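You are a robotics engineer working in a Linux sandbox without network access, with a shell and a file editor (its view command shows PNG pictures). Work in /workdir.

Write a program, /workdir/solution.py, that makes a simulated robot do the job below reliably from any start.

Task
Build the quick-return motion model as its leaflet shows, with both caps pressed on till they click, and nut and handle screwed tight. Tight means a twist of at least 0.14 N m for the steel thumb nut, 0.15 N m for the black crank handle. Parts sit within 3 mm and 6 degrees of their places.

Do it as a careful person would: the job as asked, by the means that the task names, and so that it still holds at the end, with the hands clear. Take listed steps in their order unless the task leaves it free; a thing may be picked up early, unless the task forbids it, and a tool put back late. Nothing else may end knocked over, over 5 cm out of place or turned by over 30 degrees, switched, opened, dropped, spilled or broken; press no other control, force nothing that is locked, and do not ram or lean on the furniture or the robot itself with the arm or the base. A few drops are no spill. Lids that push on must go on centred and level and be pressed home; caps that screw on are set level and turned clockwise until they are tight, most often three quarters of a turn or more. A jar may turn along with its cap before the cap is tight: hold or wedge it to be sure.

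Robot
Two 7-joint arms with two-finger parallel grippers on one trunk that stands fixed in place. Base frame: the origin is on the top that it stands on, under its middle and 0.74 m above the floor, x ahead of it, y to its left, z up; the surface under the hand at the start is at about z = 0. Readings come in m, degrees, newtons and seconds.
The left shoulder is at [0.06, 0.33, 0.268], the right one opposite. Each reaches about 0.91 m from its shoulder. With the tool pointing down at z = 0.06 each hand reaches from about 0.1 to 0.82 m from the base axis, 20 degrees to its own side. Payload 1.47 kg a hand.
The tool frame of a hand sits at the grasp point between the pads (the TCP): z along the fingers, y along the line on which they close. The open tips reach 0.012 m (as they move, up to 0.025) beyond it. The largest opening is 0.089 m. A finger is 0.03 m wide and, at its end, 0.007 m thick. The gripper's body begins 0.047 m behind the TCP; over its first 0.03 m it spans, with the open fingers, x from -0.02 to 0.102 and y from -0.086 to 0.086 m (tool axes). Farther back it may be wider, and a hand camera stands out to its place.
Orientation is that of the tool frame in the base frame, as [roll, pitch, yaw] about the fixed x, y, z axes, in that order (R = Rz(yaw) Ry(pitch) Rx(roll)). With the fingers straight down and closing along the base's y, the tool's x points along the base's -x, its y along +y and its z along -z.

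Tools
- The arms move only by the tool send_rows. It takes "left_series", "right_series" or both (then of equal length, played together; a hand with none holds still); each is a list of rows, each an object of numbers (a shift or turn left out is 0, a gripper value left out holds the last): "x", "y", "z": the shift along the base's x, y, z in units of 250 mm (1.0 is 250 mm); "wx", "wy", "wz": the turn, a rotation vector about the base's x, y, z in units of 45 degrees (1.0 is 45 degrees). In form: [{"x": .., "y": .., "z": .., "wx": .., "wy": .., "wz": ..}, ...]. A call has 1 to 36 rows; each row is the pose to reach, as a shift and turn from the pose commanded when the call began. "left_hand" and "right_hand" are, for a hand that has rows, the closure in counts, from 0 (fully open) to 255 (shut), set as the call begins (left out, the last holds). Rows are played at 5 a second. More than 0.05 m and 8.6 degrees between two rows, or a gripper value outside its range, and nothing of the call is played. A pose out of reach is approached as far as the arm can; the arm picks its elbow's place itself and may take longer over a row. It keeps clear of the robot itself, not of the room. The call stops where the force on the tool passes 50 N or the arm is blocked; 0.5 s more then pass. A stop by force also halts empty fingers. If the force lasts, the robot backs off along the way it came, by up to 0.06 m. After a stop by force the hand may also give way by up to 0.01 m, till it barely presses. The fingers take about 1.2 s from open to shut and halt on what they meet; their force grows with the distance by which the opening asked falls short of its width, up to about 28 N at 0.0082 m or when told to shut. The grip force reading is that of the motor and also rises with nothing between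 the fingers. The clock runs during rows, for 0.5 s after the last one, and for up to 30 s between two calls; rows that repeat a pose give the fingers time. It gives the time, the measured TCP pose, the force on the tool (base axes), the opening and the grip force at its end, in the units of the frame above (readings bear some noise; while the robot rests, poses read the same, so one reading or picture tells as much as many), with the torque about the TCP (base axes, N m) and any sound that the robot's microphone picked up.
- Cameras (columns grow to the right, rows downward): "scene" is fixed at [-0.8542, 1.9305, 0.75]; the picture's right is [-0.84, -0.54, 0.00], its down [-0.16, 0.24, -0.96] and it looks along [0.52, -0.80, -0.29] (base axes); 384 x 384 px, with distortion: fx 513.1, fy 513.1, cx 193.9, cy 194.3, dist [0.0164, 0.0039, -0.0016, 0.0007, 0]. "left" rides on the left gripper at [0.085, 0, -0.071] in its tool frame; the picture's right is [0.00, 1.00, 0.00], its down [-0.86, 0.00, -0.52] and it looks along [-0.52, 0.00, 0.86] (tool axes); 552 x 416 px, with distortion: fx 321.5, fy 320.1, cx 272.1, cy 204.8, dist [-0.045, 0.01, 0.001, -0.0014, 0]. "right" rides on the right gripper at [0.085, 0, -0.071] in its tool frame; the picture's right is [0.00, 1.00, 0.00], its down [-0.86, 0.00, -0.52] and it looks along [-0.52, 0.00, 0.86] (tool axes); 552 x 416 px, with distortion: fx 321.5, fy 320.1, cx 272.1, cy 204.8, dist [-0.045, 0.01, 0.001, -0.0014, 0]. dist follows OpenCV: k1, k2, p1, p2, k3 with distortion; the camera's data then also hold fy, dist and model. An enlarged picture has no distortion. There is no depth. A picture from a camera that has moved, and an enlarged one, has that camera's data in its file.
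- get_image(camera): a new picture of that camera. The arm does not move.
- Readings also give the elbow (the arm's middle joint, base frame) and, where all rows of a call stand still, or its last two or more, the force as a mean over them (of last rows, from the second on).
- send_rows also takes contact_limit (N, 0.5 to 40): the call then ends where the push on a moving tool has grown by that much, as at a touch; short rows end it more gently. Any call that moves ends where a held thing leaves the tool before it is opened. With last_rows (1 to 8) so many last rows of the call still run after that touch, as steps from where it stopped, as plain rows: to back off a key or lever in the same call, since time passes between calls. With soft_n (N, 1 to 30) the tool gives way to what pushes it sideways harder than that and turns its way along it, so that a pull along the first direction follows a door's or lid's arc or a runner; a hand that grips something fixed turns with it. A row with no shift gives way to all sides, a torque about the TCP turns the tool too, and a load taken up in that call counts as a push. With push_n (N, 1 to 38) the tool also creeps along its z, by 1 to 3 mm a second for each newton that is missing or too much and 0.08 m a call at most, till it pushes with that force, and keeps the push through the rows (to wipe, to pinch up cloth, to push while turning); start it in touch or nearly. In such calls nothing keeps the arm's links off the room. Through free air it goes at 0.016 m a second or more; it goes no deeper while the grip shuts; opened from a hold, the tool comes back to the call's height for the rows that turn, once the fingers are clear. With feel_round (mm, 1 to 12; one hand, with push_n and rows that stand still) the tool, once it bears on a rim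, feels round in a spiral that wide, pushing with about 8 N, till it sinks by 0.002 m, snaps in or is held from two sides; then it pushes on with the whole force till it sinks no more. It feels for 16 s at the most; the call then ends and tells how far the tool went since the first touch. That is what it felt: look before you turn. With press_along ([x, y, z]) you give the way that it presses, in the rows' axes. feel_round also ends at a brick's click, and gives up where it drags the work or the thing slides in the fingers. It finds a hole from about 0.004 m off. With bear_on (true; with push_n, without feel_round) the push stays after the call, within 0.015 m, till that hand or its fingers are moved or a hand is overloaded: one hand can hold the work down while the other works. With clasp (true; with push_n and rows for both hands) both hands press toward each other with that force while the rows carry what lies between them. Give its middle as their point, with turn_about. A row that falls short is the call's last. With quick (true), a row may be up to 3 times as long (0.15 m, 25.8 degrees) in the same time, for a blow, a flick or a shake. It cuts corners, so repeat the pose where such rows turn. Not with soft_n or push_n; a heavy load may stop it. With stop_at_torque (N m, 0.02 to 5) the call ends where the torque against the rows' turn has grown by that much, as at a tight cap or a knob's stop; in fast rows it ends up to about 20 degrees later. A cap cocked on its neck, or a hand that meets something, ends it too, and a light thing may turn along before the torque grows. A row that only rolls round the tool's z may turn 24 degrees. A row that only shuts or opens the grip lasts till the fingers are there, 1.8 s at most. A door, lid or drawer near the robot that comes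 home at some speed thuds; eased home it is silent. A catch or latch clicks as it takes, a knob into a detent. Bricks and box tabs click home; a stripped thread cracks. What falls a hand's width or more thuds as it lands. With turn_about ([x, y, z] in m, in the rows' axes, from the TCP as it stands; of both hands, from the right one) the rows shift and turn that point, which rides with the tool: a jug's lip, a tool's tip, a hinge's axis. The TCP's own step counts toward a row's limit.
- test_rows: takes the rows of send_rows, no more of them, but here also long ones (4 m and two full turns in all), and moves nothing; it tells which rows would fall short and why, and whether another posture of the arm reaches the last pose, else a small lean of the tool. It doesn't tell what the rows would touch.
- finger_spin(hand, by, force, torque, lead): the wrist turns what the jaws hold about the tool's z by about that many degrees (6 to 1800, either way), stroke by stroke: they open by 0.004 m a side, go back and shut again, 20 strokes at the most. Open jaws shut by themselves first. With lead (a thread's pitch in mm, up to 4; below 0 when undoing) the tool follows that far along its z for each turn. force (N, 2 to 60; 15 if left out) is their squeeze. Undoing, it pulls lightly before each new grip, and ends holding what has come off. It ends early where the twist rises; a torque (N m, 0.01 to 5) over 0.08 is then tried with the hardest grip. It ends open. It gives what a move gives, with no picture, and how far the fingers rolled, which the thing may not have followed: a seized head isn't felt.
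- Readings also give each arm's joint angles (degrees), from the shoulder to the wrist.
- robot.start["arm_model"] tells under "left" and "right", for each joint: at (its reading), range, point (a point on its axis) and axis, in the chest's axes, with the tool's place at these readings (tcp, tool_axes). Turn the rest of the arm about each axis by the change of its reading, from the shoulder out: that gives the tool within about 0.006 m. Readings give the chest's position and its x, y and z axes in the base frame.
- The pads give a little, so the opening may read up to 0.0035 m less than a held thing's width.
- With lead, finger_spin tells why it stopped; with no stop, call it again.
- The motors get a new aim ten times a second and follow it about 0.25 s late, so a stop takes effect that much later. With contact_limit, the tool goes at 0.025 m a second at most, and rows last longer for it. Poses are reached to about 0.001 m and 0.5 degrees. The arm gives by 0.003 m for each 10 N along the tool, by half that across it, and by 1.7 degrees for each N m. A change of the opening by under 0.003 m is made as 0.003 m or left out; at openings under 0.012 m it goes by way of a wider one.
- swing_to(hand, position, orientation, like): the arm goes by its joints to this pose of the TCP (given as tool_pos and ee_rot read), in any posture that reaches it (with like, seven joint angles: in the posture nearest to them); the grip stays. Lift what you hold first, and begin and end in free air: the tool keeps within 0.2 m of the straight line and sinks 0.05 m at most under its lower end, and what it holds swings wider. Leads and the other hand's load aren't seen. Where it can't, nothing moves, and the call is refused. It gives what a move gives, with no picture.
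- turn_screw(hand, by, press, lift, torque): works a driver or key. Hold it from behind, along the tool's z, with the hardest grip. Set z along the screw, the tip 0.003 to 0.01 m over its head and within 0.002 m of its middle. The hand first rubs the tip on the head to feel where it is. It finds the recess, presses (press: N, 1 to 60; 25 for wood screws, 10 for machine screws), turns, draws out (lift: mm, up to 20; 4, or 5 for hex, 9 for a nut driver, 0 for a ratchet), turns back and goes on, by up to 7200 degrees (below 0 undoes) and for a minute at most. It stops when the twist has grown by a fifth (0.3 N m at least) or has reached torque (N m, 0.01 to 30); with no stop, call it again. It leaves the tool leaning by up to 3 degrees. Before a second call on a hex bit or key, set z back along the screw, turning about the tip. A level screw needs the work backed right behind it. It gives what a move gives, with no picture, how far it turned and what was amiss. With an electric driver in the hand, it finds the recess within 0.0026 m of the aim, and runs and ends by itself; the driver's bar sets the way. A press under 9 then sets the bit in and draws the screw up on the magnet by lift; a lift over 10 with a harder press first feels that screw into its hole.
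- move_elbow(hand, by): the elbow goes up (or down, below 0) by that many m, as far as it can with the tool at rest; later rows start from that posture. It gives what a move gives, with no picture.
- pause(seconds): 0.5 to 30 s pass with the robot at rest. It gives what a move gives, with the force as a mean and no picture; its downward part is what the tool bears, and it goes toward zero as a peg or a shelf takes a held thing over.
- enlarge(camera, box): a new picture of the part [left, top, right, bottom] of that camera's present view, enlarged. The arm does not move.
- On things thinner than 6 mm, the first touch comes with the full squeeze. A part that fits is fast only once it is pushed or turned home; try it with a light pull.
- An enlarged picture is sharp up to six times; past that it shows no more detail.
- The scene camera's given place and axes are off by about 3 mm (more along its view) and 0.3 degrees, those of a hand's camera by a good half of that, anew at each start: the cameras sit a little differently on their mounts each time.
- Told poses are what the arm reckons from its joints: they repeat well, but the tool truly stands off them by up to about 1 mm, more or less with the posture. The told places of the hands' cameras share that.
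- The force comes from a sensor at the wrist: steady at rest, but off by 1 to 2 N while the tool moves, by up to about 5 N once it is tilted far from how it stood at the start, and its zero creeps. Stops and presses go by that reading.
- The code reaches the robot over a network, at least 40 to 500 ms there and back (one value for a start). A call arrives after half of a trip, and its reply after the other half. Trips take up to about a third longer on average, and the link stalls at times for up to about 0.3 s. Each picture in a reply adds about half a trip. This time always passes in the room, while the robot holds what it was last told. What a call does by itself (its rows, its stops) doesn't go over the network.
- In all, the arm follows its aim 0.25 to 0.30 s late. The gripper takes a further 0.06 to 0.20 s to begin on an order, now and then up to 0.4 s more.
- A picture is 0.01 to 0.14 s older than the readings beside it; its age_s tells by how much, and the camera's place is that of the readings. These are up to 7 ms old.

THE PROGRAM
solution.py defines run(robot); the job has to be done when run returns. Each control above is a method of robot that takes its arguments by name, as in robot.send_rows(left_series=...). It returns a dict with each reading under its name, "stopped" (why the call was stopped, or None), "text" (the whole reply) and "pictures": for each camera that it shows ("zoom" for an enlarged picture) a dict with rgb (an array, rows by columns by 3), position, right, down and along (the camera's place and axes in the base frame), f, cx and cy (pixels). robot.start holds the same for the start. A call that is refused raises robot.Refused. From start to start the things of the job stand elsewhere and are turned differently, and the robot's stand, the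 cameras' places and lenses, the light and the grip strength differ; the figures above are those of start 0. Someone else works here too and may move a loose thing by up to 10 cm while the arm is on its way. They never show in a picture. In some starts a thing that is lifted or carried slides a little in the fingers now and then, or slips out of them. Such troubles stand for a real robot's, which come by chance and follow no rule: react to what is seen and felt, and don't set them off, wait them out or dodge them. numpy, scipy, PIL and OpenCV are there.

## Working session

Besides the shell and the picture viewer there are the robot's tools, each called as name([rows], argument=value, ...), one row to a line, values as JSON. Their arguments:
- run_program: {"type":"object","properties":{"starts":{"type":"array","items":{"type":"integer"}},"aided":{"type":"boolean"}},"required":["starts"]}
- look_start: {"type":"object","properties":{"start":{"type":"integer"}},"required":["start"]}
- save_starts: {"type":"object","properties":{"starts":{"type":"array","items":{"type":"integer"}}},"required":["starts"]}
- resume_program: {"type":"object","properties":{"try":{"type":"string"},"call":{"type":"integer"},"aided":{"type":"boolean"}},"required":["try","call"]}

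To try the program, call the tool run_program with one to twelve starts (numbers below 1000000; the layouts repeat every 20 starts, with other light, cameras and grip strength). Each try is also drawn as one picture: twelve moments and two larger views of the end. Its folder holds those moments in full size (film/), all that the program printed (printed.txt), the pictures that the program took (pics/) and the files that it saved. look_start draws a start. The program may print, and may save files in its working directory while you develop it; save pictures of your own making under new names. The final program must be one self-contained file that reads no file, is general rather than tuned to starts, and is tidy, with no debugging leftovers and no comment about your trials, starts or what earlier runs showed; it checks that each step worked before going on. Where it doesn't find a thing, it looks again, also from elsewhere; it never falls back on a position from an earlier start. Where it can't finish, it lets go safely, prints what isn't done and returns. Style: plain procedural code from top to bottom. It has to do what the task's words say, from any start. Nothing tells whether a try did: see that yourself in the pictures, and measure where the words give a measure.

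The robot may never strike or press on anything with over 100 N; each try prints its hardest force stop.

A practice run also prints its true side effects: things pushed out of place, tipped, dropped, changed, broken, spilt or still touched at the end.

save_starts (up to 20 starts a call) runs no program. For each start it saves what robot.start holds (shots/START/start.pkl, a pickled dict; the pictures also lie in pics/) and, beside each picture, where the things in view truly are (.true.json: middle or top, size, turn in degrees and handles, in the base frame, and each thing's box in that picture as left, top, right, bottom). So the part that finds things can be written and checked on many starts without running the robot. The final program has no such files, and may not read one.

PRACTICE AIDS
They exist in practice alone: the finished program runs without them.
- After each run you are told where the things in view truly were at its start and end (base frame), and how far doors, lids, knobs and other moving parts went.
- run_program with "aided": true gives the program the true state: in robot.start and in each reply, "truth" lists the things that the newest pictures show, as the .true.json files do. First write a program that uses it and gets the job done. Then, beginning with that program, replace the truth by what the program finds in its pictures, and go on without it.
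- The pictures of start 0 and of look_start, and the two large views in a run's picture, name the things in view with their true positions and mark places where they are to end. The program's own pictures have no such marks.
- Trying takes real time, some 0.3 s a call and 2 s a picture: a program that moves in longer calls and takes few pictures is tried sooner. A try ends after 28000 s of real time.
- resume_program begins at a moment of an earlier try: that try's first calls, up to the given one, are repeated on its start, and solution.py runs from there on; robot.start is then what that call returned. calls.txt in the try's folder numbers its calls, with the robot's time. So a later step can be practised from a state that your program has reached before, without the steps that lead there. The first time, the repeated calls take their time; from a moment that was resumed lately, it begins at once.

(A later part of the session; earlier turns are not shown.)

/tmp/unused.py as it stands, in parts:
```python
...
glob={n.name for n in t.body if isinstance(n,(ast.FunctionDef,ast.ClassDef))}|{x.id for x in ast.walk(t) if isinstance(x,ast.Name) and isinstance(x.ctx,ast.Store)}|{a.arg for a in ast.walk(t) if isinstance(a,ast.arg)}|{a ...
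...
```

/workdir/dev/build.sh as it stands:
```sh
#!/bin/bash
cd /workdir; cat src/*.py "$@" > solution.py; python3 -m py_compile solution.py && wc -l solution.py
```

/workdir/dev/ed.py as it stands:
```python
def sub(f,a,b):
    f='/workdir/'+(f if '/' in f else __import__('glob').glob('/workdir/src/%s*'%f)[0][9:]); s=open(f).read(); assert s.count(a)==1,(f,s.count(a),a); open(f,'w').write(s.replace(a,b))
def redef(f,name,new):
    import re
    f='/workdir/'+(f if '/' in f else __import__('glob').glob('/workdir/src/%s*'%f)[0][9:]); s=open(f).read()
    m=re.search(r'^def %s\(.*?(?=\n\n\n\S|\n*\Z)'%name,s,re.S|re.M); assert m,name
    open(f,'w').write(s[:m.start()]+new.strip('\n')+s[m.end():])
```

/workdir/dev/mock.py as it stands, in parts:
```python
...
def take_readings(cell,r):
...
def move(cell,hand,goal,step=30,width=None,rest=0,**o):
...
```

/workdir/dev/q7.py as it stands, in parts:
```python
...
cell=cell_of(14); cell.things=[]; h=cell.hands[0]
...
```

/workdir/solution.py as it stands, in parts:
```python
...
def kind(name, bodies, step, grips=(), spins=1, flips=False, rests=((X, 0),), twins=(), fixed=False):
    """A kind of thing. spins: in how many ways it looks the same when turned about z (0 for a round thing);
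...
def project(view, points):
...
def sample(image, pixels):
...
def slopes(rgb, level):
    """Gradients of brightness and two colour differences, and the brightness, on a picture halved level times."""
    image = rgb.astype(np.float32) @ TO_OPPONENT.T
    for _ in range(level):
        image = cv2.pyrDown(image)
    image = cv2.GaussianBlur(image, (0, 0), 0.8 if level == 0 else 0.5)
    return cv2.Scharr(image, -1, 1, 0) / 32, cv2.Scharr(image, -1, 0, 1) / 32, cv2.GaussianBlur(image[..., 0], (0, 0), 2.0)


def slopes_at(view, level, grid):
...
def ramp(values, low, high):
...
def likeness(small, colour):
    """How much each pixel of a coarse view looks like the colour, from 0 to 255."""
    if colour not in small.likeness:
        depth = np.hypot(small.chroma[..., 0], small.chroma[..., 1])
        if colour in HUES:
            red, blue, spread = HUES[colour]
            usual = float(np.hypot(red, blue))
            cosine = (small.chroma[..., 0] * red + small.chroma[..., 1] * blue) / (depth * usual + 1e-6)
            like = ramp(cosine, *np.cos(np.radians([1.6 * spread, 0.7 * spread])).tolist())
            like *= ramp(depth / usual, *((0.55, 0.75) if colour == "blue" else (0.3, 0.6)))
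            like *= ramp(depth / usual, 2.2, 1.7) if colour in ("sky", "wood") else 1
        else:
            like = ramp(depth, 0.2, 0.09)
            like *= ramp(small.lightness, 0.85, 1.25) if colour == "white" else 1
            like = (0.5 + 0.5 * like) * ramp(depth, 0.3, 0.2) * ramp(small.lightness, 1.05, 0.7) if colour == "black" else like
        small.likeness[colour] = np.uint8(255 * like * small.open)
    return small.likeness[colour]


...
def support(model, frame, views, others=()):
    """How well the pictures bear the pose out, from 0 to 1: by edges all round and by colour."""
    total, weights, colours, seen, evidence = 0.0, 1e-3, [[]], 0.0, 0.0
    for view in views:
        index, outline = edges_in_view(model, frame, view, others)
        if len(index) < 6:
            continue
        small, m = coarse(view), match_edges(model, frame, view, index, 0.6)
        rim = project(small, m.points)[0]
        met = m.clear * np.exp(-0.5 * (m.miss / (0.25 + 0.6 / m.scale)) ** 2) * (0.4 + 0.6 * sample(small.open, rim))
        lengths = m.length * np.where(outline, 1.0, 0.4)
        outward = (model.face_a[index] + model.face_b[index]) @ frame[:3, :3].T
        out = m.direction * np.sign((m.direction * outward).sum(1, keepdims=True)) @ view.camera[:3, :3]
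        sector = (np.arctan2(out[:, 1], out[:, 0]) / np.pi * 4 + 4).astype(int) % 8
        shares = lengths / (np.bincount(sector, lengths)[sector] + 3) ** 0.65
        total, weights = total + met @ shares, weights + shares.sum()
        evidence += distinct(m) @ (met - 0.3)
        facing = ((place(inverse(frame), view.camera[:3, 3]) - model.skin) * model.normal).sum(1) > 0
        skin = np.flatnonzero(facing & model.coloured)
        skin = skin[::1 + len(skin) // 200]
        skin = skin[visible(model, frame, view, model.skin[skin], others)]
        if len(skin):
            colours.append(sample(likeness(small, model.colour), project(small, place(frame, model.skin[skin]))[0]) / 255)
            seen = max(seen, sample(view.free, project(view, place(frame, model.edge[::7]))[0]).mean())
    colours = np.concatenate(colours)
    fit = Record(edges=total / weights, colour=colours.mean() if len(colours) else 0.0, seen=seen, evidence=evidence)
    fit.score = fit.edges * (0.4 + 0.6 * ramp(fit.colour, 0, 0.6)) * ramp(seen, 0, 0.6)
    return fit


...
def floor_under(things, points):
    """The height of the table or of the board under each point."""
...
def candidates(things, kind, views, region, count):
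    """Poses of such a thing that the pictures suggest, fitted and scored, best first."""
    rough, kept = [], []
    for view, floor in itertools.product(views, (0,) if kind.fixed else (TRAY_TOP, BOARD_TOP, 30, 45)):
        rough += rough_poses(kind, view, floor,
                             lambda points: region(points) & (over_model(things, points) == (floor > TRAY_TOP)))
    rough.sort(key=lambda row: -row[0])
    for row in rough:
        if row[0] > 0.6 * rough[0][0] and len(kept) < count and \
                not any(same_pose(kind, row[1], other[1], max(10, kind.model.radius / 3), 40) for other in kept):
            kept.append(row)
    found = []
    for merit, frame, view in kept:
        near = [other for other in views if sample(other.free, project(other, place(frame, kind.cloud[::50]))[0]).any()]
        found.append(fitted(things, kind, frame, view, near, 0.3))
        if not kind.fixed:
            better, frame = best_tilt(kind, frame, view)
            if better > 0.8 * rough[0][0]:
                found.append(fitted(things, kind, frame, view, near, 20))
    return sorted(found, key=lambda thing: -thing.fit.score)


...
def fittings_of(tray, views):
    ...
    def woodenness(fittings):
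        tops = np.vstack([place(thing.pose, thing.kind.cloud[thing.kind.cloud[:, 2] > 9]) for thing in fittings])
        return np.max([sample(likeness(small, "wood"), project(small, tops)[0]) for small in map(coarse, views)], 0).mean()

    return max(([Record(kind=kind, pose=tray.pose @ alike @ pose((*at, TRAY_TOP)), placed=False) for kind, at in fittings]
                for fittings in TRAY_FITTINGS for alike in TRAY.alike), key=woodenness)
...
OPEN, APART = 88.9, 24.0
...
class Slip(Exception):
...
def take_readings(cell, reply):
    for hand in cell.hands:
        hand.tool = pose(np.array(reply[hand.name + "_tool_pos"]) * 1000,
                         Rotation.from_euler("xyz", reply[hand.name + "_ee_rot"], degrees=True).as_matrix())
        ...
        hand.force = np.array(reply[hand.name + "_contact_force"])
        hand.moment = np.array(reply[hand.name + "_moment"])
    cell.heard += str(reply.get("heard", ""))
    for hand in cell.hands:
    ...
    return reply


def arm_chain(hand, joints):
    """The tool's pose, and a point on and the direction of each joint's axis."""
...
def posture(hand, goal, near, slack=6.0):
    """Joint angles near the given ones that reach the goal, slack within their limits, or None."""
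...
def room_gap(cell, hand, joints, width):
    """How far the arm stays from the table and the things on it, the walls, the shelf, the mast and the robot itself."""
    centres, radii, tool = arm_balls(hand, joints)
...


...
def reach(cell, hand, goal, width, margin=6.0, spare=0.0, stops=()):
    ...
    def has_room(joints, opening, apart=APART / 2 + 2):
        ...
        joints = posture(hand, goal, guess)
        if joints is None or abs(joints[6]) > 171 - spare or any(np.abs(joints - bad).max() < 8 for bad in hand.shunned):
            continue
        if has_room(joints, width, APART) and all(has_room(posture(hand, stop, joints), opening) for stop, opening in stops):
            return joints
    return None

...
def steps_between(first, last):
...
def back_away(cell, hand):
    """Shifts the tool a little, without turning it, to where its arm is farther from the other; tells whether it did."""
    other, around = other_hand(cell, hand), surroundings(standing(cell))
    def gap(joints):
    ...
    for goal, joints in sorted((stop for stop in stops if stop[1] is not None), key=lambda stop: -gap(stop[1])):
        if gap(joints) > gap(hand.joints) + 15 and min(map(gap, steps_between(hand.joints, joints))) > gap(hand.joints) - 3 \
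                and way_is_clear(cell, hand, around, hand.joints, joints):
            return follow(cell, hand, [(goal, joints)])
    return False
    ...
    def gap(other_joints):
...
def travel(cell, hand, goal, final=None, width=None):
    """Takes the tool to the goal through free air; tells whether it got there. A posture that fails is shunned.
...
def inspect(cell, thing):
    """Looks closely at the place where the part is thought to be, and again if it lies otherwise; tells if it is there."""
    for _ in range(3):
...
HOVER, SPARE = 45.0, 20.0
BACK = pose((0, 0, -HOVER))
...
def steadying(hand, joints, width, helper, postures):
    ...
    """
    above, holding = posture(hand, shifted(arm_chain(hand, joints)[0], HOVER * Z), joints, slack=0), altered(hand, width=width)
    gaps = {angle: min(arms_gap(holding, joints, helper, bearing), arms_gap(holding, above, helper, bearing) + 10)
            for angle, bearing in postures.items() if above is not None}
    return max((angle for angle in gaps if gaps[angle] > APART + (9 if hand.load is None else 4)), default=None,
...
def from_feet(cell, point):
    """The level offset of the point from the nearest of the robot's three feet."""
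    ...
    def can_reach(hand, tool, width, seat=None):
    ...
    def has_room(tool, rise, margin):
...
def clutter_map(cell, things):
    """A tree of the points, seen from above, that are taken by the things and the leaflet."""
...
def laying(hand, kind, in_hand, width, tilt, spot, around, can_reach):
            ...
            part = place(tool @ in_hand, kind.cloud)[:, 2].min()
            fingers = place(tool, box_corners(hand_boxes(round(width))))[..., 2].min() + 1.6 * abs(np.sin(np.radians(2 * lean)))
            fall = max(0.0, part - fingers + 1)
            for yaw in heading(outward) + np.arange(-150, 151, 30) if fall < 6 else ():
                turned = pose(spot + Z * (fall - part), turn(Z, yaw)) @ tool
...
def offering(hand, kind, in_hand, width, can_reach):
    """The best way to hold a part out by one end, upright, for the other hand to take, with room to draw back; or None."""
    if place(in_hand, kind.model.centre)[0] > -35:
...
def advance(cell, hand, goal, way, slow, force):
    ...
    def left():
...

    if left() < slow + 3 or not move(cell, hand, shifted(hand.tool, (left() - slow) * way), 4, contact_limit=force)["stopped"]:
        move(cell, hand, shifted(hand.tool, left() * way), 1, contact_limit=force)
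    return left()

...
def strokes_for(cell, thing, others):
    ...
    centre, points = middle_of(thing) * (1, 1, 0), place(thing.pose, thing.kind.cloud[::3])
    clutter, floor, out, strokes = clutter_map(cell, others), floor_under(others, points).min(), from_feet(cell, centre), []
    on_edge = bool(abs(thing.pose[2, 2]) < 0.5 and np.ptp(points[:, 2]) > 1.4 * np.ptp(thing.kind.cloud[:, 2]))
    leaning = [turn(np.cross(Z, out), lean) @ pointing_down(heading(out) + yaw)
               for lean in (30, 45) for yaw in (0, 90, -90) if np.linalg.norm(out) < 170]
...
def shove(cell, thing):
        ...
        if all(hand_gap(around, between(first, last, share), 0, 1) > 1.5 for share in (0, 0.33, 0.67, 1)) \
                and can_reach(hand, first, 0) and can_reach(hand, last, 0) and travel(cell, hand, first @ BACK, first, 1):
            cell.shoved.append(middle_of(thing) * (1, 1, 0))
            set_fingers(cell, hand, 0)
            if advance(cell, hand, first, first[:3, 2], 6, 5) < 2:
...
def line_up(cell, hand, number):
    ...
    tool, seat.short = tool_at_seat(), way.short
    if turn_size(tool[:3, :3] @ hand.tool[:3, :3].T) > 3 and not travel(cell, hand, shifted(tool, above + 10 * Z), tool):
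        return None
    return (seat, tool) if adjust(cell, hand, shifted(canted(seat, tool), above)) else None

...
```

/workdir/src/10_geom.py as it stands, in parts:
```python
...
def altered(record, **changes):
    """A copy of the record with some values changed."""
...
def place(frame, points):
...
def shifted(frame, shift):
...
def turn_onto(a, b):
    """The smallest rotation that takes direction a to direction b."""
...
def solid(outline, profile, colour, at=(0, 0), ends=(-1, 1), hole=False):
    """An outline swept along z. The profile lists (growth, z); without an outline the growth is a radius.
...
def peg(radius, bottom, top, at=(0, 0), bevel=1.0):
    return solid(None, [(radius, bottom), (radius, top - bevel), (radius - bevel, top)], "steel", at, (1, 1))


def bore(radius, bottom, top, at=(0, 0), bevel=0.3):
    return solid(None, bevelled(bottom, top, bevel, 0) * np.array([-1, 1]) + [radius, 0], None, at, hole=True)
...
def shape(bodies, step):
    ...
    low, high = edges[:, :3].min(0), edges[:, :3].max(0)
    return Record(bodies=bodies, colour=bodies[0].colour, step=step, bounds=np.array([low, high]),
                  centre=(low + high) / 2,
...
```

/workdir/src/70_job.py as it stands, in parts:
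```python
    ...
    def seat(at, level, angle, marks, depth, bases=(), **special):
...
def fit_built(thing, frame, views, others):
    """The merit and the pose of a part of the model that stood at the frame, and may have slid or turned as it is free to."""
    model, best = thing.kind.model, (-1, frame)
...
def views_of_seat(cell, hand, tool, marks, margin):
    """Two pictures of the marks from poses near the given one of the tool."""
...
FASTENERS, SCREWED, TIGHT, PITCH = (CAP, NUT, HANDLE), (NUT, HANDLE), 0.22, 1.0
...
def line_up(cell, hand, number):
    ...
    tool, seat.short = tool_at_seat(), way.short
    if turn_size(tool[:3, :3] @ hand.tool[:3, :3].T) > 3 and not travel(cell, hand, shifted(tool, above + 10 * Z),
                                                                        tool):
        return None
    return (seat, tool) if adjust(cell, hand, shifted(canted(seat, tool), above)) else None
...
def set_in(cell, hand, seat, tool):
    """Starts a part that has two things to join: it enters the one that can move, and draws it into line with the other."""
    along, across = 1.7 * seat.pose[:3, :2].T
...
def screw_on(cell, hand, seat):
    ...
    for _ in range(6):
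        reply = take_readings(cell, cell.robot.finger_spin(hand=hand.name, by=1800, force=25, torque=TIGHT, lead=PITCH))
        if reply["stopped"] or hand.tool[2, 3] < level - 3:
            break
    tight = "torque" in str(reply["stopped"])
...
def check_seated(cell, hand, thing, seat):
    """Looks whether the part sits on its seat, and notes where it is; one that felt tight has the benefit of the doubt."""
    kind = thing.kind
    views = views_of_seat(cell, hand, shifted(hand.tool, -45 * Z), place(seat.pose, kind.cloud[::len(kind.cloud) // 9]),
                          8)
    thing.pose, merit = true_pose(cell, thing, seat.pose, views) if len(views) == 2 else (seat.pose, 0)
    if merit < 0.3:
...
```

```bash
cd /workdir && cat > /tmp/e.py <<'E'
exec(open('/workdir/dev/ed.py').read())
import re,glob
sub('30','''    return cv2.Scharr(image, -1, 1, 0) / 32, cv2.Scharr(image, -1, 0, 1) / 32, cv2.GaussianBlur(image[..., 0], (0, 0),
                                                                                                2.0)
''','''    return (cv2.Scharr(image, -1, 1, 0) / 32, cv2.Scharr(image, -1, 0, 1) / 32,
            cv2.GaussianBlur(image[..., 0], (0, 0), 2.0))
''')
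sub('35','''            like = (0.5 + 0.5 * like) * ramp(depth, 0.3, 0.2) * ramp(small.lightness, 1.05,
                                                                     0.7) if colour == "black" else like
''','''            if colour == "black":
                like = (0.5 + 0.5 * like) * ramp(depth, 0.3, 0.2) * ramp(small.lightness, 1.05, 0.7)
''')
sub('35',"else 0.0, seen=seen, evidence=evidence)","else 0.0, evidence=evidence)")
sub('35',"    for merit, frame, view in kept:\n        near","    for _, frame, view in kept:\n        near")
sub('35','''        return np.max([sample(likeness(small, "wood"), project(small, tops)[0]) for small in map(coarse, views)],
                      0).mean()
''','''        likes = [sample(likeness(small, "wood"), project(small, tops)[0]) for small in map(coarse, views)]
        return np.max(likes, 0).mean()
''')
sub('40','''        hand.moment = np.array(reply[hand.name + "_moment"])\n''','')
sub('40','''        if joints is None or abs(joints[6]) > 171 - spare or any(np.abs(joints - bad).max() < 8
                                                                 for bad in hand.shunned):
''','''        if joints is None or abs(joints[6]) > 171 - spare \\
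                or any(np.abs(joints - bad).max() < 8 for bad in hand.shunned):
''')
sub('40','''        if has_room(joints, width, APART) and all(has_room(posture(hand, stop, joints), opening)
                                                  for stop, opening in stops):
''','''        if has_room(joints, width, APART) \\
                and all(has_room(posture(hand, stop, joints), opening) for stop, opening in stops):
''')
sub('45','''        if gap(joints) > gap(hand.joints) + 15 and min(map(gap,
                                                           steps_between(hand.joints, joints))) > gap(hand.joints) - 3 \\
''','''        if gap(joints) > gap(hand.joints) + 15 \\
                and min(map(gap, steps_between(hand.joints, joints))) > gap(hand.joints) - 3 \\
''')
sub('60','''    above, holding = posture(hand, shifted(arm_chain(hand, joints)[0], HOVER * Z), joints,
                             slack=0), altered(hand, width=width)
''','''    above = posture(hand, shifted(arm_chain(hand, joints)[0], HOVER * Z), joints, slack=0)
    holding = altered(hand, width=width)
''')
sub('60','''[..., 2].min() + 1.6 * abs(np.sin(np.radians(2 * lean)))
''','''[..., 2].min()
            fingers += 1.6 * abs(np.sin(np.radians(2 * lean)))
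''')
sub('65','''    if left() < slow + 3 or not move(cell, hand, shifted(hand.tool, (left() - slow) * way), 4,
                                     contact_limit=force)["stopped"]:
''','''    if left() < slow + 3 \\
            or not move(cell, hand, shifted(hand.tool, (left() - slow) * way), 4, contact_limit=force)["stopped"]:
''')
sub('65','''    clutter, floor, out, strokes = clutter_map(cell, others), floor_under(others, points).min(), from_feet(cell,
                                                                                                           centre), []
''','''    clutter, floor = clutter_map(cell, others), floor_under(others, points).min()
    out, strokes = from_feet(cell, centre), []
''')
sub('65','''can_reach(hand, last, 0) and travel(cell, hand, first @ BACK, first,
                                                                                      1):
''','''can_reach(hand, last, 0) \\
                and travel(cell, hand, first @ BACK, first, 1):
''')
sub('70','''> 3 and not travel(cell, hand, shifted(tool, above + 10 * Z),
                                                                        tool):
''','''> 3 \\
            and not travel(cell, hand, shifted(tool, above + 10 * Z), tool):
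''')
sub('70','''    views = views_of_seat(cell, hand, shifted(hand.tool, -45 * Z), place(seat.pose, kind.cloud[::len(kind.cloud) // 9]),
                          8)
''','''    points = place(seat.pose, kind.cloud[::len(kind.cloud) // 9])
    views = views_of_seat(cell, hand, shifted(hand.tool, -45 * Z), points, 8)
''')
sub('70','''            take_readings(cell,
                          cell.robot.finger_spin(hand=hand.name, by=-1800, force=40, torque=2 * TIGHT, lead=-PITCH))
''','''            undone = cell.robot.finger_spin(hand=hand.name, by=-1800, force=40, torque=2 * TIGHT, lead=-PITCH)
            take_readings(cell, undone)
''')
sub('20','''    return solid(None,
                 [(4, bottom), (4, shoulder - 0.5), (3.5, shoulder), (3, shoulder + 0.01), (3, top - 1), (2, top)],
                 "steel", at, (1, 1))
''','''    profile = [(4, bottom), (4, shoulder - 0.5), (3.5, shoulder), (3, shoulder + 0.01), (3, top - 1), (2, top)]
    return solid(None, profile, "steel", at, (1, 1))
''')
sub('10',"step=step, bounds","bounds")
s=open('src/10_geom.py').read()
m=re.search(r'def turn_onto.*?\n\n\n',s,re.S)
open('dev/extra_defs.py','w').write(m.group(0))
open('src/10_geom.py','w').write(s.replace(m.group(0),''))
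sub('40',"How far the arm stays from the table and the things on it, the walls, the shelf, the mast and the robot itself.","How far the arm stays from the table, the things on it, the walls, the shelf, the mast and the robot itself.")
sub('45',"Shifts the tool a little, without turning it, to where its arm is farther from the other; tells whether it did.","Shifts the tool a little, unturned, to where its arm is farther from the other; tells whether it did.")
sub('55',"Looks closely at the place where the part is thought to be, and again if it lies otherwise; tells if it is there.","Looks closely where the part is thought to be, and again if it lies otherwise; tells if it is there.")
sub('60',"The best way to hold a part out by one end, upright, for the other hand to take, with room to draw back; or None.","The best way to hold a part out by one end, upright, for the other hand, with room to draw back; or None.")
sub('70',"The merit and the pose of a part of the model that stood at the frame, and may have slid or turned as it is free to.","The merit and the pose of a fitted part that stood at the frame, and may have slid or turned since.")
sub('70',"Starts a part that has two things to join: it enters the one that can move, and draws it into line with the other.","Starts a part that joins two things: it enters the one that can move, and draws it into line with the other.")
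sub('70',"Looks whether the part sits on its seat, and notes where it is; one that felt tight has the benefit of the doubt.","Looks whether the part sits on its seat, and notes where; one that felt tight has the benefit of the doubt.")
fs=sorted(glob.glob('src/*.py'))
for f in fs:
    s=open(f).read().strip('\n')+'\n'
    open(f,'w').write(s+('\n\n' if f!=fs[-1] else ''))
E
python3 /tmp/e.py; grep -n "\.step\b\|\.seen\|\.moment\|moment" src/*.py; grep -n "def judge" -A22 src/70_job.py | head -40; dev/build.sh; python3 /tmp/unused.py; awk 'length>120' solution.py | wc -l; grep -n "# ------" solution.py; sed -n 1,12p dev/mock.py
```

```text
362:def judge(cell, hand, thing, seat, fast):
363-    """Notes whether the part that the hand has let go is in its place; the click vouches for a cap."""
364-    if fast or thing.kind in SCREWED:
365-        thing.pose = seat.pose
366-        thing.placed = (thing.kind is CAP or check_seated(cell, hand, thing, seat)) and fast
367-
368-
369-def attach(cell, hand, number):
370-    """Puts the held part on; gives its seat, or None if it didn't go on."""
371-    aim = line_up(cell, hand, number)
372-    if aim is None:
373-        return None
374-    seat, tool = aim
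375-    cell.heard = ""
376-    if slide_on(cell, hand, seat, tool) or "snap" in cell.heard:
377-        return seat
378-    cell.misses += 1
379-    move(cell, hand, shifted(hand.tool, (seat.depth + 20) * Z), 4)
380-    measure_load(cell, hand)
381-    return None
382-
383-
384-def install(cell, hand, number):
2726 solution.py
[]
undefined []
0
27:# ---------------------------------------------------------------- poses
79:# ---------------------------------------------------------------- shapes
218:# ---------------------------------------------------------------- the kit
370:# ---------------------------------------------------------------- fitting shapes to pictures
520:# ---------------------------------------------------------------- finding things in pictures
892:# ---------------------------------------------------------------- the arms and the room
1128:# ---------------------------------------------------------------- getting about
1339:# ---------------------------------------------------------------- taking pictures
1469:# ---------------------------------------------------------------- knowing where things are
1728:# ---------------------------------------------------------------- choosing grasps
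1968:# ---------------------------------------------------------------- picking up and putting down
2205:# ---------------------------------------------------------------- the seats on the motion board
2359:# ---------------------------------------------------------------- fitting the parts
# kinematic stand-in: no vision, no physics
__name__='x'; exec(open('/workdir/dev/p1.py').read())
import os
class Mock:
    class Refused(Exception): pass
    def __init__(s,cell): s.cell=cell; s.n=0; s.dist=0
    def swing_to(s,hand,position,orientation,like):
        h=s.cell.hands[hand=='right']; s.dist+=np.abs(np.array(like)-h.joints).max(); h.joints=np.array(like); h.tool=arm_chain(h,h.joints)[0]; s.n+=1; return dict(stopped=None)
def take_readings(cell,r):
    if 'left_tool_pos' in r:
        for h in cell.hands: h.joints=np.array(r[h.name+'_joint angles']); h.tool=arm_chain(h,h.joints)[0]; h.width=OPEN; h.force=np.zeros(3)
    return r
```

```bash
cd /workdir && grep -n "def check_seated" -A16 src/70_job.py; cp solution.py bak/solution_final_a.py; python3 -c "
import time;t=time.time();exec(open('solution.py').read());print(time.time()-t)"; df -h /workdir | tail -1; du -sh runs
```

```text
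345:def check_seated(cell, hand, thing, seat):
346-    """Looks whether the part sits on its seat, and notes where; one that felt tight has the benefit of the doubt."""
347-    kind = thing.kind
348-    points = place(seat.pose, kind.cloud[::len(kind.cloud) // 9])
349-    views = views_of_seat(cell, hand, shifted(hand.tool, -45 * Z), points, 8)
350-    thing.pose, merit = true_pose(cell, thing, seat.pose, views) if len(views) == 2 else (seat.pose, 0)
351-    if merit < 0.3:
352-        thing.pose = seat.pose
353-        return kind in FASTENERS
354-    if not sits_on(seat, thing, 2.8):
355-        return False
356-    frame, others = nearest_place(seat, thing.pose), screens(cell, thing)
357-    thing.pose = refine(kind.model, frame, views, (2, 1, 0.5, 0.3), others,
358-                        belief(frame, (1.5, 1.5, 0.1), (0.1, 0.1, 2)))
359-    return True
360-
361-
0.787722110748291
/dev/vda        252G   13G   69G  16% /
11G	runs
```

run_program(starts=[170,172,173,175,176,177,178,183])

```text
start 170: the program ran to its end; ended at 1235 s after 666 calls; force stops 0; side effects: none; picture: runs/070_start170/film.png
truly, at the start (base frame, m): motion board middle [0.246, -0.111, 0.028], turned 0.0 degrees; blue crank wheel middle [0.228, 0.209, 0.027], turned -38.0 degrees; yellow slotted arm middle [0.514, 0.269, 0.022], turned -3.0 degrees; brass slide block middle [0.528, 0.216, 0.01], turned -85.0 degrees; guide rail middle [0.213, -0.388, 0.015], turned 63.0 degrees; guide rail middle [0.495, -0.481, 0.015], turned -89.0 degrees; black link middle [0.271, -0.533, 0.021], turned 0.0 degrees; curved red arrow middle [0.512, -0.399, 0.014], turned -15.0 degrees; double red arrow middle [0.369, -0.403, 0.014], turned -96.0 degrees; steel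 thumb nut middle [0.366, 0.121, 0.015], turned -101.0 degrees; black crank handle middle [0.295, 0.106, 0.019], turned -46.0 degrees; motion model leaflet middle [0.626, -0.14, 0.133], turned -90.0 degrees; parts board middle [0.356, 0.175, 0.014], turned -90.0 degrees; parts board middle [0.356, -0.455, 0.009], turned -90.0 degrees
truly, at the end (base frame, m): motion board middle [0.246, -0.114, 0.028], turned 1.0 degrees; blue crank wheel middle [0.216, -0.083, 0.038], turned 1.0 degrees; orange timing pin middle [0.216, -0.116, 0.026], turned 37.0 degrees; yellow slotted arm middle [0.215, -0.061, 0.049], turned 14.0 degrees; brass slide block middle [0.216, -0.061, 0.042], turned -166.0 degrees; guide rail middle [0.311, -0.149, 0.023], turned -179.0 degrees; guide rail middle [0.351, -0.148, 0.023], turned 1.0 degrees; green ram middle [0.331, -0.11, 0.038], turned 1.0 degrees; black link middle [0.323, -0.073, 0.048], turned 103.0 degrees; curved red arrow middle [0.214, -0.14, 0.022], turned 1.0 degrees; double red arrow middle [0.383, -0.147, 0.022], turned 1.0 degrees; white push cap middle [0.331, -0.11, 0.058], turned -22.0 degrees; white push cap middle [0.315, -0.037, 0.058], turned 70.0 degrees; steel thumb nut middle [0.116, -0.085, 0.051], turned -95.0 degrees; black crank handle middle [0.216, -0.061, 0.058], turned -89.0 degrees; parts board middle [0.356, -0.455, 0.009], turned -90.0 degrees
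The model is built: both caps clicked, and the nut and the handle are tight.

start 172: the program ran to its end; ended at 55 s after 54 calls; force stops 0; side effects: none; picture: runs/070_start172/film.png
truly, at the start (base frame, m): motion board middle [0.321, 0.157, 0.028], turned -90.0 degrees; blue crank wheel middle [0.187, 0.447, 0.027], turned -133.0 degrees; yellow slotted arm middle [0.219, 0.587, 0.025], turned 176.0 degrees; brass slide block middle [0.482, 0.468, 0.013], turned 153.0 degrees; guide rail middle [0.192, -0.172, 0.015], turned -2.0 degrees; green ram middle [0.393, -0.237, 0.03], turned -50.0 degrees; black link middle [0.263, -0.265, 0.021], turned 3.0 degrees; white push cap middle [0.466, 0.58, 0.015], turned -134.0 degrees; white push cap middle [0.443, 0.436, 0.015], turned -25.0 degrees; steel thumb nut middle [0.403, 0.568, 0.015], turned 125.0 degrees; black crank handle middle [0.372, 0.475, 0.019], turned 164.0 degrees; parts board middle [0.333, 0.522, 0.014], turned -91.0 degrees; motion model leaflet middle [0.629, 0.205, 0.133], turned -90.0 degrees; parts board middle [0.344, -0.183, 0.009], turned -87.0 degrees
truly, at the end (base frame, m): motion board middle [0.321, 0.157, 0.028], turned -90.0 degrees; blue crank wheel middle [0.187, 0.447, 0.027], turned -133.0 degrees; yellow slotted arm middle [0.219, 0.587, 0.025], turned 176.0 degrees; brass slide block middle [0.482, 0.468, 0.013], turned 153.0 degrees; guide rail middle [0.192, -0.172, 0.015], turned -2.0 degrees; guide rail middle [0.338, -0.325, 0.013], turned -114.0 degrees; green ram middle [0.393, -0.237, 0.03], turned -50.0 degrees; black link middle [0.263, -0.265, 0.021], turned 3.0 degrees; curved red arrow middle [0.287, -0.178, 0.014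], turned -53.0 degrees; double red arrow middle [0.238, -0.073, 0.014], turned 94.0 degrees; white push cap middle [0.466, 0.58, 0.015], turned -134.0 degrees; white push cap middle [0.443, 0.436, 0.015], turned -25.0 degrees; steel thumb nut middle [0.403, 0.568, 0.015], turned 125.0 degrees; black crank handle middle [0.372, 0.475, 0.019], turned 164.0 degrees; motion model leaflet middle [0.629, 0.205, 0.133], turned -90.0 degrees; parts board middle [0.344, -0.183, 0.009], turned -87.0 degrees
Not fitted: crank wheel, timing pin, slotted arm, slide block, guide rail, guide rail, ram, link, push cap, push cap, crank handle, thumb nut, double arrow, curved arrow

start 173: the program ran to its end; ended at 1069 s after 633 calls; force stops 0; side effects: none; picture: runs/070_start173/film.png
truly, at the start (base frame, m): motion board middle [0.316, -0.043, 0.028], turned -87.0 degrees; blue crank wheel middle [0.187, 0.204, 0.026], turned -21.0 degrees; orange timing pin middle [0.481, 0.272, 0.026], turned -107.0 degrees; yellow slotted arm middle [0.25, 0.309, 0.02], turned 174.0 degrees; brass slide block middle [0.401, 0.36, 0.013], turned -69.0 degrees; guide rail middle [0.284, -0.255, 0.015], turned -90.0 degrees; guide rail middle [0.353, -0.469, 0.015], turned -85.0 degrees; curved red arrow middle [0.355, -0.343, 0.014], turned -134.0 degrees; double red arrow middle [0.512, -0.325, 0.014], turned -8.0 degrees; white push cap middle [0.42, 0.181, 0.015], turned -107.0 degrees; white push cap middle [0.255, 0.309, 0.015], turned -102.0 degrees; steel thumb nut middle [0.525, 0.305, 0.009], turned -6.0 degrees; black crank handle middle [0.409, 0.274, 0.019], turned -52.0 degrees; motion model leaflet middle [0.626, -0.04, 0.133], turned -90.0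 degrees; parts board middle [0.356, -0.355, 0.009], turned -90.0 degrees; parts board middle [0.356, 0.275, 0.014], turned -90.0 degrees
truly, at the end (base frame, m): motion board middle [0.315, -0.043, 0.028], turned -87.0 degrees; blue crank wheel middle [0.345, -0.011, 0.038], turned -87.0 degrees; orange timing pin middle [0.312, -0.013, 0.026], turned -99.0 degrees; yellow slotted arm middle [0.367, -0.009, 0.049], turned -74.0 degrees; brass slide block middle [0.367, -0.01, 0.042], turned -164.0 degrees; guide rail middle [0.285, -0.148, 0.023], turned -86.0 degrees; guide rail middle [0.282, -0.109, 0.023], turned -87.0 degrees; green ram middle [0.322, -0.126, 0.038], turned 93.0 degrees; black link middle [0.359, -0.117, 0.048], turned 14.0 degrees; curved red arrow middle [0.288, -0.011, 0.022], turned -87.0 degrees; double red arrow middle [0.287, -0.181, 0.022], turned -86.0 degrees; white push cap middle [0.395, -0.108, 0.058], turned -134.0 degrees; white push cap middle [0.322, -0.126, 0.058], turned -143.0 degrees; steel thumb nut middle [0.339, 0.089, 0.051], turned 150.0 degrees; black crank handle middle [0.367, -0.01, 0.058], turned -103.0 degrees; parts board middle [0.356, -0.355, 0.009], turned -90.0 degrees
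The model is built: both caps clicked, and the nut and the handle are tight.

start 175: the program ran to its end; ended at 1049 s after 613 calls; force stops 0; side effects: none; picture: runs/070_start175/film.png
truly, at the start (base frame, m): motion board middle [0.279, -0.1, 0.028], turned -90.0 degrees; blue crank wheel middle [0.247, 0.252, 0.027], turned 112.0 degrees; orange timing pin middle [0.489, 0.318, 0.026], turned -77.0 degrees; yellow slotted arm middle [0.4, 0.393, 0.02], turned -3.0 degrees; brass slide block middle [0.461, 0.248, 0.013], turned -139.0 degrees; guide rail middle [0.239, -0.396, 0.015], turned 79.0 degrees; guide rail middle [0.396, -0.364, 0.015], turned 4.0 degrees; green ram middle [0.342, -0.36, 0.03], turned 82.0 degrees; black link middle [0.265, -0.486, 0.021], turned 1.0 degrees; curved red arrow middle [0.355, -0.544, 0.012], turned -160.0 degrees; double red arrow middle [0.477, -0.437, 0.014], turned 62.0 degrees; white push cap middle [0.459, 0.173, 0.015], turned -93.0 degrees; white push cap middle [0.336, 0.338, 0.015], turned -116.0 degrees; steel thumb nut middle [0.337, 0.274, 0.015], turned -15.0 degrees; black crank handle middle [0.405, 0.176, 0.019], turned 168.0 degrees; parts board middle [0.349, -0.407, 0.009], turned -89.0 degrees
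truly, at the end (base frame, m): motion board middle [0.279, -0.1, 0.028], turned -90.0 degrees; blue crank wheel middle [0.311, -0.07, 0.038], turned -91.0 degrees; orange timing pin middle [0.278, -0.07, 0.026], turned -102.0 degrees; yellow slotted arm middle [0.333, -0.07, 0.048], turned -78.0 degrees; brass slide block middle [0.333, -0.071, 0.042], turned -168.0 degrees; guide rail middle [0.242, -0.164, 0.023], turned 90.0 degrees; guide rail middle [0.242, -0.203, 0.023], turned 90.0 degrees; green ram middle [0.281, -0.185, 0.038], turned 90.0 degrees; black link middle [0.318, -0.178, 0.048], turned 11.0 degrees; curved red arrow middle [0.254, -0.067, 0.022], turned -90.0 degrees; double red arrow middle [0.242, -0.235, 0.022], turned 90.0 degrees; white push cap middle [0.281, -0.185, 0.058], turned -138.0 degrees; white push cap middle [0.354, -0.17, 0.058], turned 169.0 degrees; steel thumb nut middle [0.311, 0.03, 0.051], turned 129.0 degrees; black crank handle middle [0.333, -0.071, 0.058], turned 124.0 degrees; parts board middle [0.349, 0.273, 0.014], turned -93.0 degrees
The model is built: both caps clicked, and the nut and the handle are tight.

start 176: the program ran to its end; ended at 1264 s after 658 calls; force stops 0; side effects: none; picture: runs/070_start176/film.png
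truly, at the start (base frame, m): motion board middle [0.285, -0.089, 0.028], turned -85.0 degrees; blue crank wheel middle [0.264, 0.163, 0.027], turned -90.0 degrees; orange timing pin middle [0.189, 0.112, 0.018], turned 175.0 degrees; yellow slotted arm middle [0.434, 0.255, 0.02], turned 27.0 degrees; brass slide block middle [0.499, 0.165, 0.013], turned -62.0 degrees; guide rail middle [0.284, -0.305, 0.015], turned -90.0 degrees; guide rail middle [0.504, -0.461, 0.015], turned -51.0 degrees; green ram middle [0.368, -0.422, 0.03], turned 141.0 degrees; black link middle [0.271, -0.483, 0.021], turned 0.0 degrees; curved red arrow middle [0.507, -0.366, 0.014], turned 28.0 degrees; double red arrow middle [0.355, -0.542, 0.013], turned 177.0 degrees; white push cap middle [0.479, 0.112, 0.015], turned -48.0 degrees; white push cap middle [0.404, 0.197, 0.015], turned 93.0 degrees; steel thumb nut middle [0.245, 0.259, 0.015], turned 36.0 degrees; black crank handle middle [0.441, 0.366, 0.015], turned 137.0 degrees; parts board middle [0.356, -0.405, 0.009], turned -90.0 degrees
truly, at the end (base frame, m): motion board middle [0.285, -0.088, 0.028], turned -85.0 degrees; blue crank wheel middle [0.314, -0.056, 0.038], turned -86.0 degrees; orange timing pin middle [0.281, -0.058, 0.026], turned 109.0 degrees; yellow slotted arm middle [0.336, -0.053, 0.049], turned -73.0 degrees; brass slide block middle [0.336, -0.054, 0.042], turned -72.0 degrees; guide rail middle [0.255, -0.156, 0.023], turned -85.0 degrees; guide rail middle [0.258, -0.195, 0.023], turned -85.0 degrees; green ram middle [0.296, -0.172, 0.038], turned 95.0 degrees; black link middle [0.331, -0.162, 0.048], turned 17.0 degrees; curved red arrow middle [0.257, -0.058, 0.022], turned -85.0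 degrees; double red arrow middle [0.261, -0.227, 0.022], turned -85.0 degrees; white push cap middle [0.296, -0.172, 0.058], turned -73.0 degrees; white push cap middle [0.367, -0.151, 0.058], turned 66.0 degrees; steel thumb nut middle [0.305, 0.044, 0.051], turned -21.0 degrees; black crank handle middle [0.336, -0.054, 0.058], turned -19.0 degrees; parts board middle [0.356, -0.405, 0.009], turned -90.0 degrees
The model is built: both caps clicked, and the nut and the handle are tight.

start 177: the program ran to its end; ended at 1177 s after 645 calls; force stops 0; side effects: none; picture: runs/070_start177/film.png
truly, at the start (base frame, m): motion board middle [0.293, -0.136, 0.028], turned -91.0 degrees; blue crank wheel middle [0.188, 0.158, 0.027], turned -98.0 degrees; orange timing pin middle [0.378, 0.043, 0.018], turned -12.0 degrees; yellow slotted arm middle [0.307, 0.348, 0.02], turned -14.0 degrees; brass slide block middle [0.247, 0.262, 0.013], turned 48.0 degrees; guide rail middle [0.213, -0.402, 0.015], turned -61.0 degrees; guide rail middle [0.331, -0.474, 0.015], turned 126.0 degrees; green ram middle [0.377, -0.372, 0.03], turned 139.0 degrees; black link middle [0.229, -0.549, 0.021], turned -8.0 degrees; curved red arrow middle [0.462, -0.444, 0.014], turned -4.0 degrees; double red arrow middle [0.411, -0.589, 0.014], turned -6.0 degrees; white push cap middle [0.284, 0.097, 0.015], turned 119.0 degrees; white push cap middle [0.479, 0.275, 0.015], turned 19.0 degrees; steel thumb nut middle [0.428, 0.075, 0.015], turned 4.0 degrees; black crank handle middle [0.277, 0.138, 0.019], turned -170.0 degrees; motion model leaflet middle [0.628, -0.074, 0.133], turned -91.0 degrees
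truly, at the end (base frame, m): motion board middle [0.292, -0.136, 0.028], turned -91.0 degrees; blue crank wheel middle [0.324, -0.107, 0.038], turned -91.0 degrees; orange timing pin middle [0.291, -0.106, 0.026], turned -92.0 degrees; yellow slotted arm middle [0.346, -0.106, 0.048], turned -78.0 degrees; brass slide block middle [0.347, -0.107, 0.042], turned 102.0 degrees; guide rail middle [0.255, -0.2, 0.023], turned -91.0 degrees; guide rail middle [0.254, -0.239, 0.023], turned 89.0 degrees; green ram middle [0.293, -0.22, 0.038], turned 88.0 degrees; black link middle [0.33, -0.214, 0.048], turned 10.0 degrees; curved red arrow middle [0.268, -0.103, 0.022], turned -91.0 degrees; double red arrow middle [0.254, -0.271, 0.022], turned 89.0 degrees; white push cap middle [0.293, -0.22, 0.058], turned 73.0 degrees; white push cap middle [0.367, -0.207, 0.058], turned -18.0 degrees; steel thumb nut middle [0.326, -0.006, 0.051], turned -17.0 degrees; black crank handle middle [0.346, -0.107, 0.058], turned 164.0 degrees; parts board middle [0.315, 0.218, 0.014], turned -97.0 degrees
The model is built: both caps clicked, and the nut and the handle are tight.

start 178: the program ran to its end; ended at 1214 s after 623 calls; force stops 0; side effects: none; picture: runs/070_start178/film.png
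truly, at the start (base frame, m): motion board middle [0.325, -0.067, 0.028], turned 3.0 degrees; blue crank wheel middle [0.187, 0.235, 0.027], turned -95.0 degrees; orange timing pin middle [0.29, 0.148, 0.026], turned 163.0 degrees; yellow slotted arm middle [0.252, 0.342, 0.025], turned 174.0 degrees; brass slide block middle [0.363, 0.22, 0.013], turned 31.0 degrees; guide rail middle [0.239, -0.281, 0.015], turned -80.0 degrees; guide rail middle [0.525, -0.405, 0.007], turned -2.0 degrees; green ram middle [0.435, -0.441, 0.03], turned 6.0 degrees; black link middle [0.259, -0.459, 0.021], turned 10.0 degrees; curved red arrow middle [0.369, -0.245, 0.014], turned 144.0 degrees; double red arrow middle [0.356, -0.412, 0.014], turned -172.0 degrees; white push cap middle [0.256, 0.114, 0.007], turned 19.0 degrees; white push cap middle [0.289, 0.227, 0.015], turned 36.0 degrees; steel thumb nut middle [0.513, 0.241, 0.007], turned -113.0 degrees; black crank handle middle [0.432, 0.353, 0.019], turned 81.0 degrees; motion model leaflet middle [0.626, -0.032, 0.133], turned -90.0 degrees
truly, at the end (base frame, m): motion board middle [0.325, -0.067, 0.028], turned 3.0 degrees; blue crank wheel middle [0.293, -0.037, 0.038], turned 2.0 degrees; orange timing pin middle [0.295, -0.069, 0.026], turned 153.0 degrees; yellow slotted arm middle [0.292, -0.015, 0.049], turned 15.0 degrees; brass slide block middle [0.292, -0.015, 0.042], turned 14.0 degrees; guide rail middle [0.43, -0.097, 0.023], turned -177.0 degrees; guide rail middle [0.391, -0.099, 0.023], turned -177.0 degrees; green ram middle [0.409, -0.061, 0.038], turned 3.0 degrees; black link middle [0.4, -0.024, 0.048], turned 104.0 degrees; curved red arrow middle [0.294, -0.093, 0.022], turned 3.0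 degrees; double red arrow middle [0.463, -0.095, 0.022], turned 3.0 degrees; white push cap middle [0.409, -0.061, 0.058], turned 1.0 degrees; white push cap middle [0.391, 0.012, 0.058], turned 24.0 degrees; steel thumb nut middle [0.193, -0.042, 0.051], turned 171.0 degrees; black crank handle middle [0.292, -0.015, 0.058], turned 13.0 degrees; parts board middle [0.328, -0.367, 0.009], turned -80.0 degrees
The model is built: both caps clicked, and the nut and the handle are tight.

start 183: the program ran to its end; ended at 1285 s after 701 calls; force stops 0; side effects: none; picture: runs/070_start183/film.png
truly, at the start (base frame, m): motion board middle [0.292, 0.062, 0.028], turned 171.0 degrees; blue crank wheel middle [0.247, 0.284, 0.027], turned -176.0 degrees; orange timing pin middle [0.324, 0.248, 0.026], turned 38.0 degrees; yellow slotted arm middle [0.278, 0.448, 0.025], turned -146.0 degrees; brass slide block middle [0.343, 0.401, 0.013], turned 75.0 degrees; guide rail middle [0.282, -0.153, 0.015], turned -102.0 degrees; guide rail middle [0.424, -0.373, 0.015], turned -65.0 degrees; green ram middle [0.263, -0.273, 0.03], turned 166.0 degrees; black link middle [0.23, -0.324, 0.021], turned -12.0 degrees; curved red arrow middle [0.443, -0.238, 0.014], turned -176.0 degrees; double red arrow middle [0.26, -0.392, 0.012], turned -106.0 degrees; white push cap middle [0.438, 0.514, 0.01], turned -150.0 degrees; white push cap middle [0.409, 0.343, 0.015], turned -107.0 degrees; steel thumb nut middle [0.524, 0.307, 0.01], turned 76.0 degrees; black crank handle middle [0.528, 0.459, 0.015], turned 109.0 degrees; motion model leaflet middle [0.626, 0.06, 0.133], turned -90.0 degrees
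truly, at the end (base frame, m): motion board middle [0.292, 0.062, 0.028], turned 170.0 degrees; blue crank wheel middle [0.316, 0.025, 0.038], turned 171.0 degrees; orange timing pin middle [0.322, 0.058, 0.026], turned -64.0 degrees; yellow slotted arm middle [0.313, 0.003, 0.049], turned -177.0 degrees; brass slide block middle [0.312, 0.004, 0.042], turned 4.0 degrees; guide rail middle [0.234, 0.108, 0.023], turned -9.0 degrees; guide rail middle [0.196, 0.115, 0.023], turned -9.0 degrees; green ram middle [0.209, 0.073, 0.038], turned 171.0 degrees; black link middle [0.209, 0.036, 0.048], turned -89.0 degrees; curved red arrow middle [0.328, 0.08, 0.022], turned 170.0 degrees; double red arrow middle [0.164, 0.12, 0.022], turned -10.0 degrees; white push cap middle [0.21, -0.002, 0.058], turned 36.0 degrees; white push cap middle [0.209, 0.073, 0.058], turned -162.0 degrees; steel thumb nut middle [0.415, 0.009, 0.051], turned 115.0 degrees; black crank handle middle [0.312, 0.004, 0.058], turned 46.0 degrees; parts board middle [0.356, 0.375, 0.014], turned -90.0 degrees
The model is built: both caps clicked, and the nut and the handle are tight.
```

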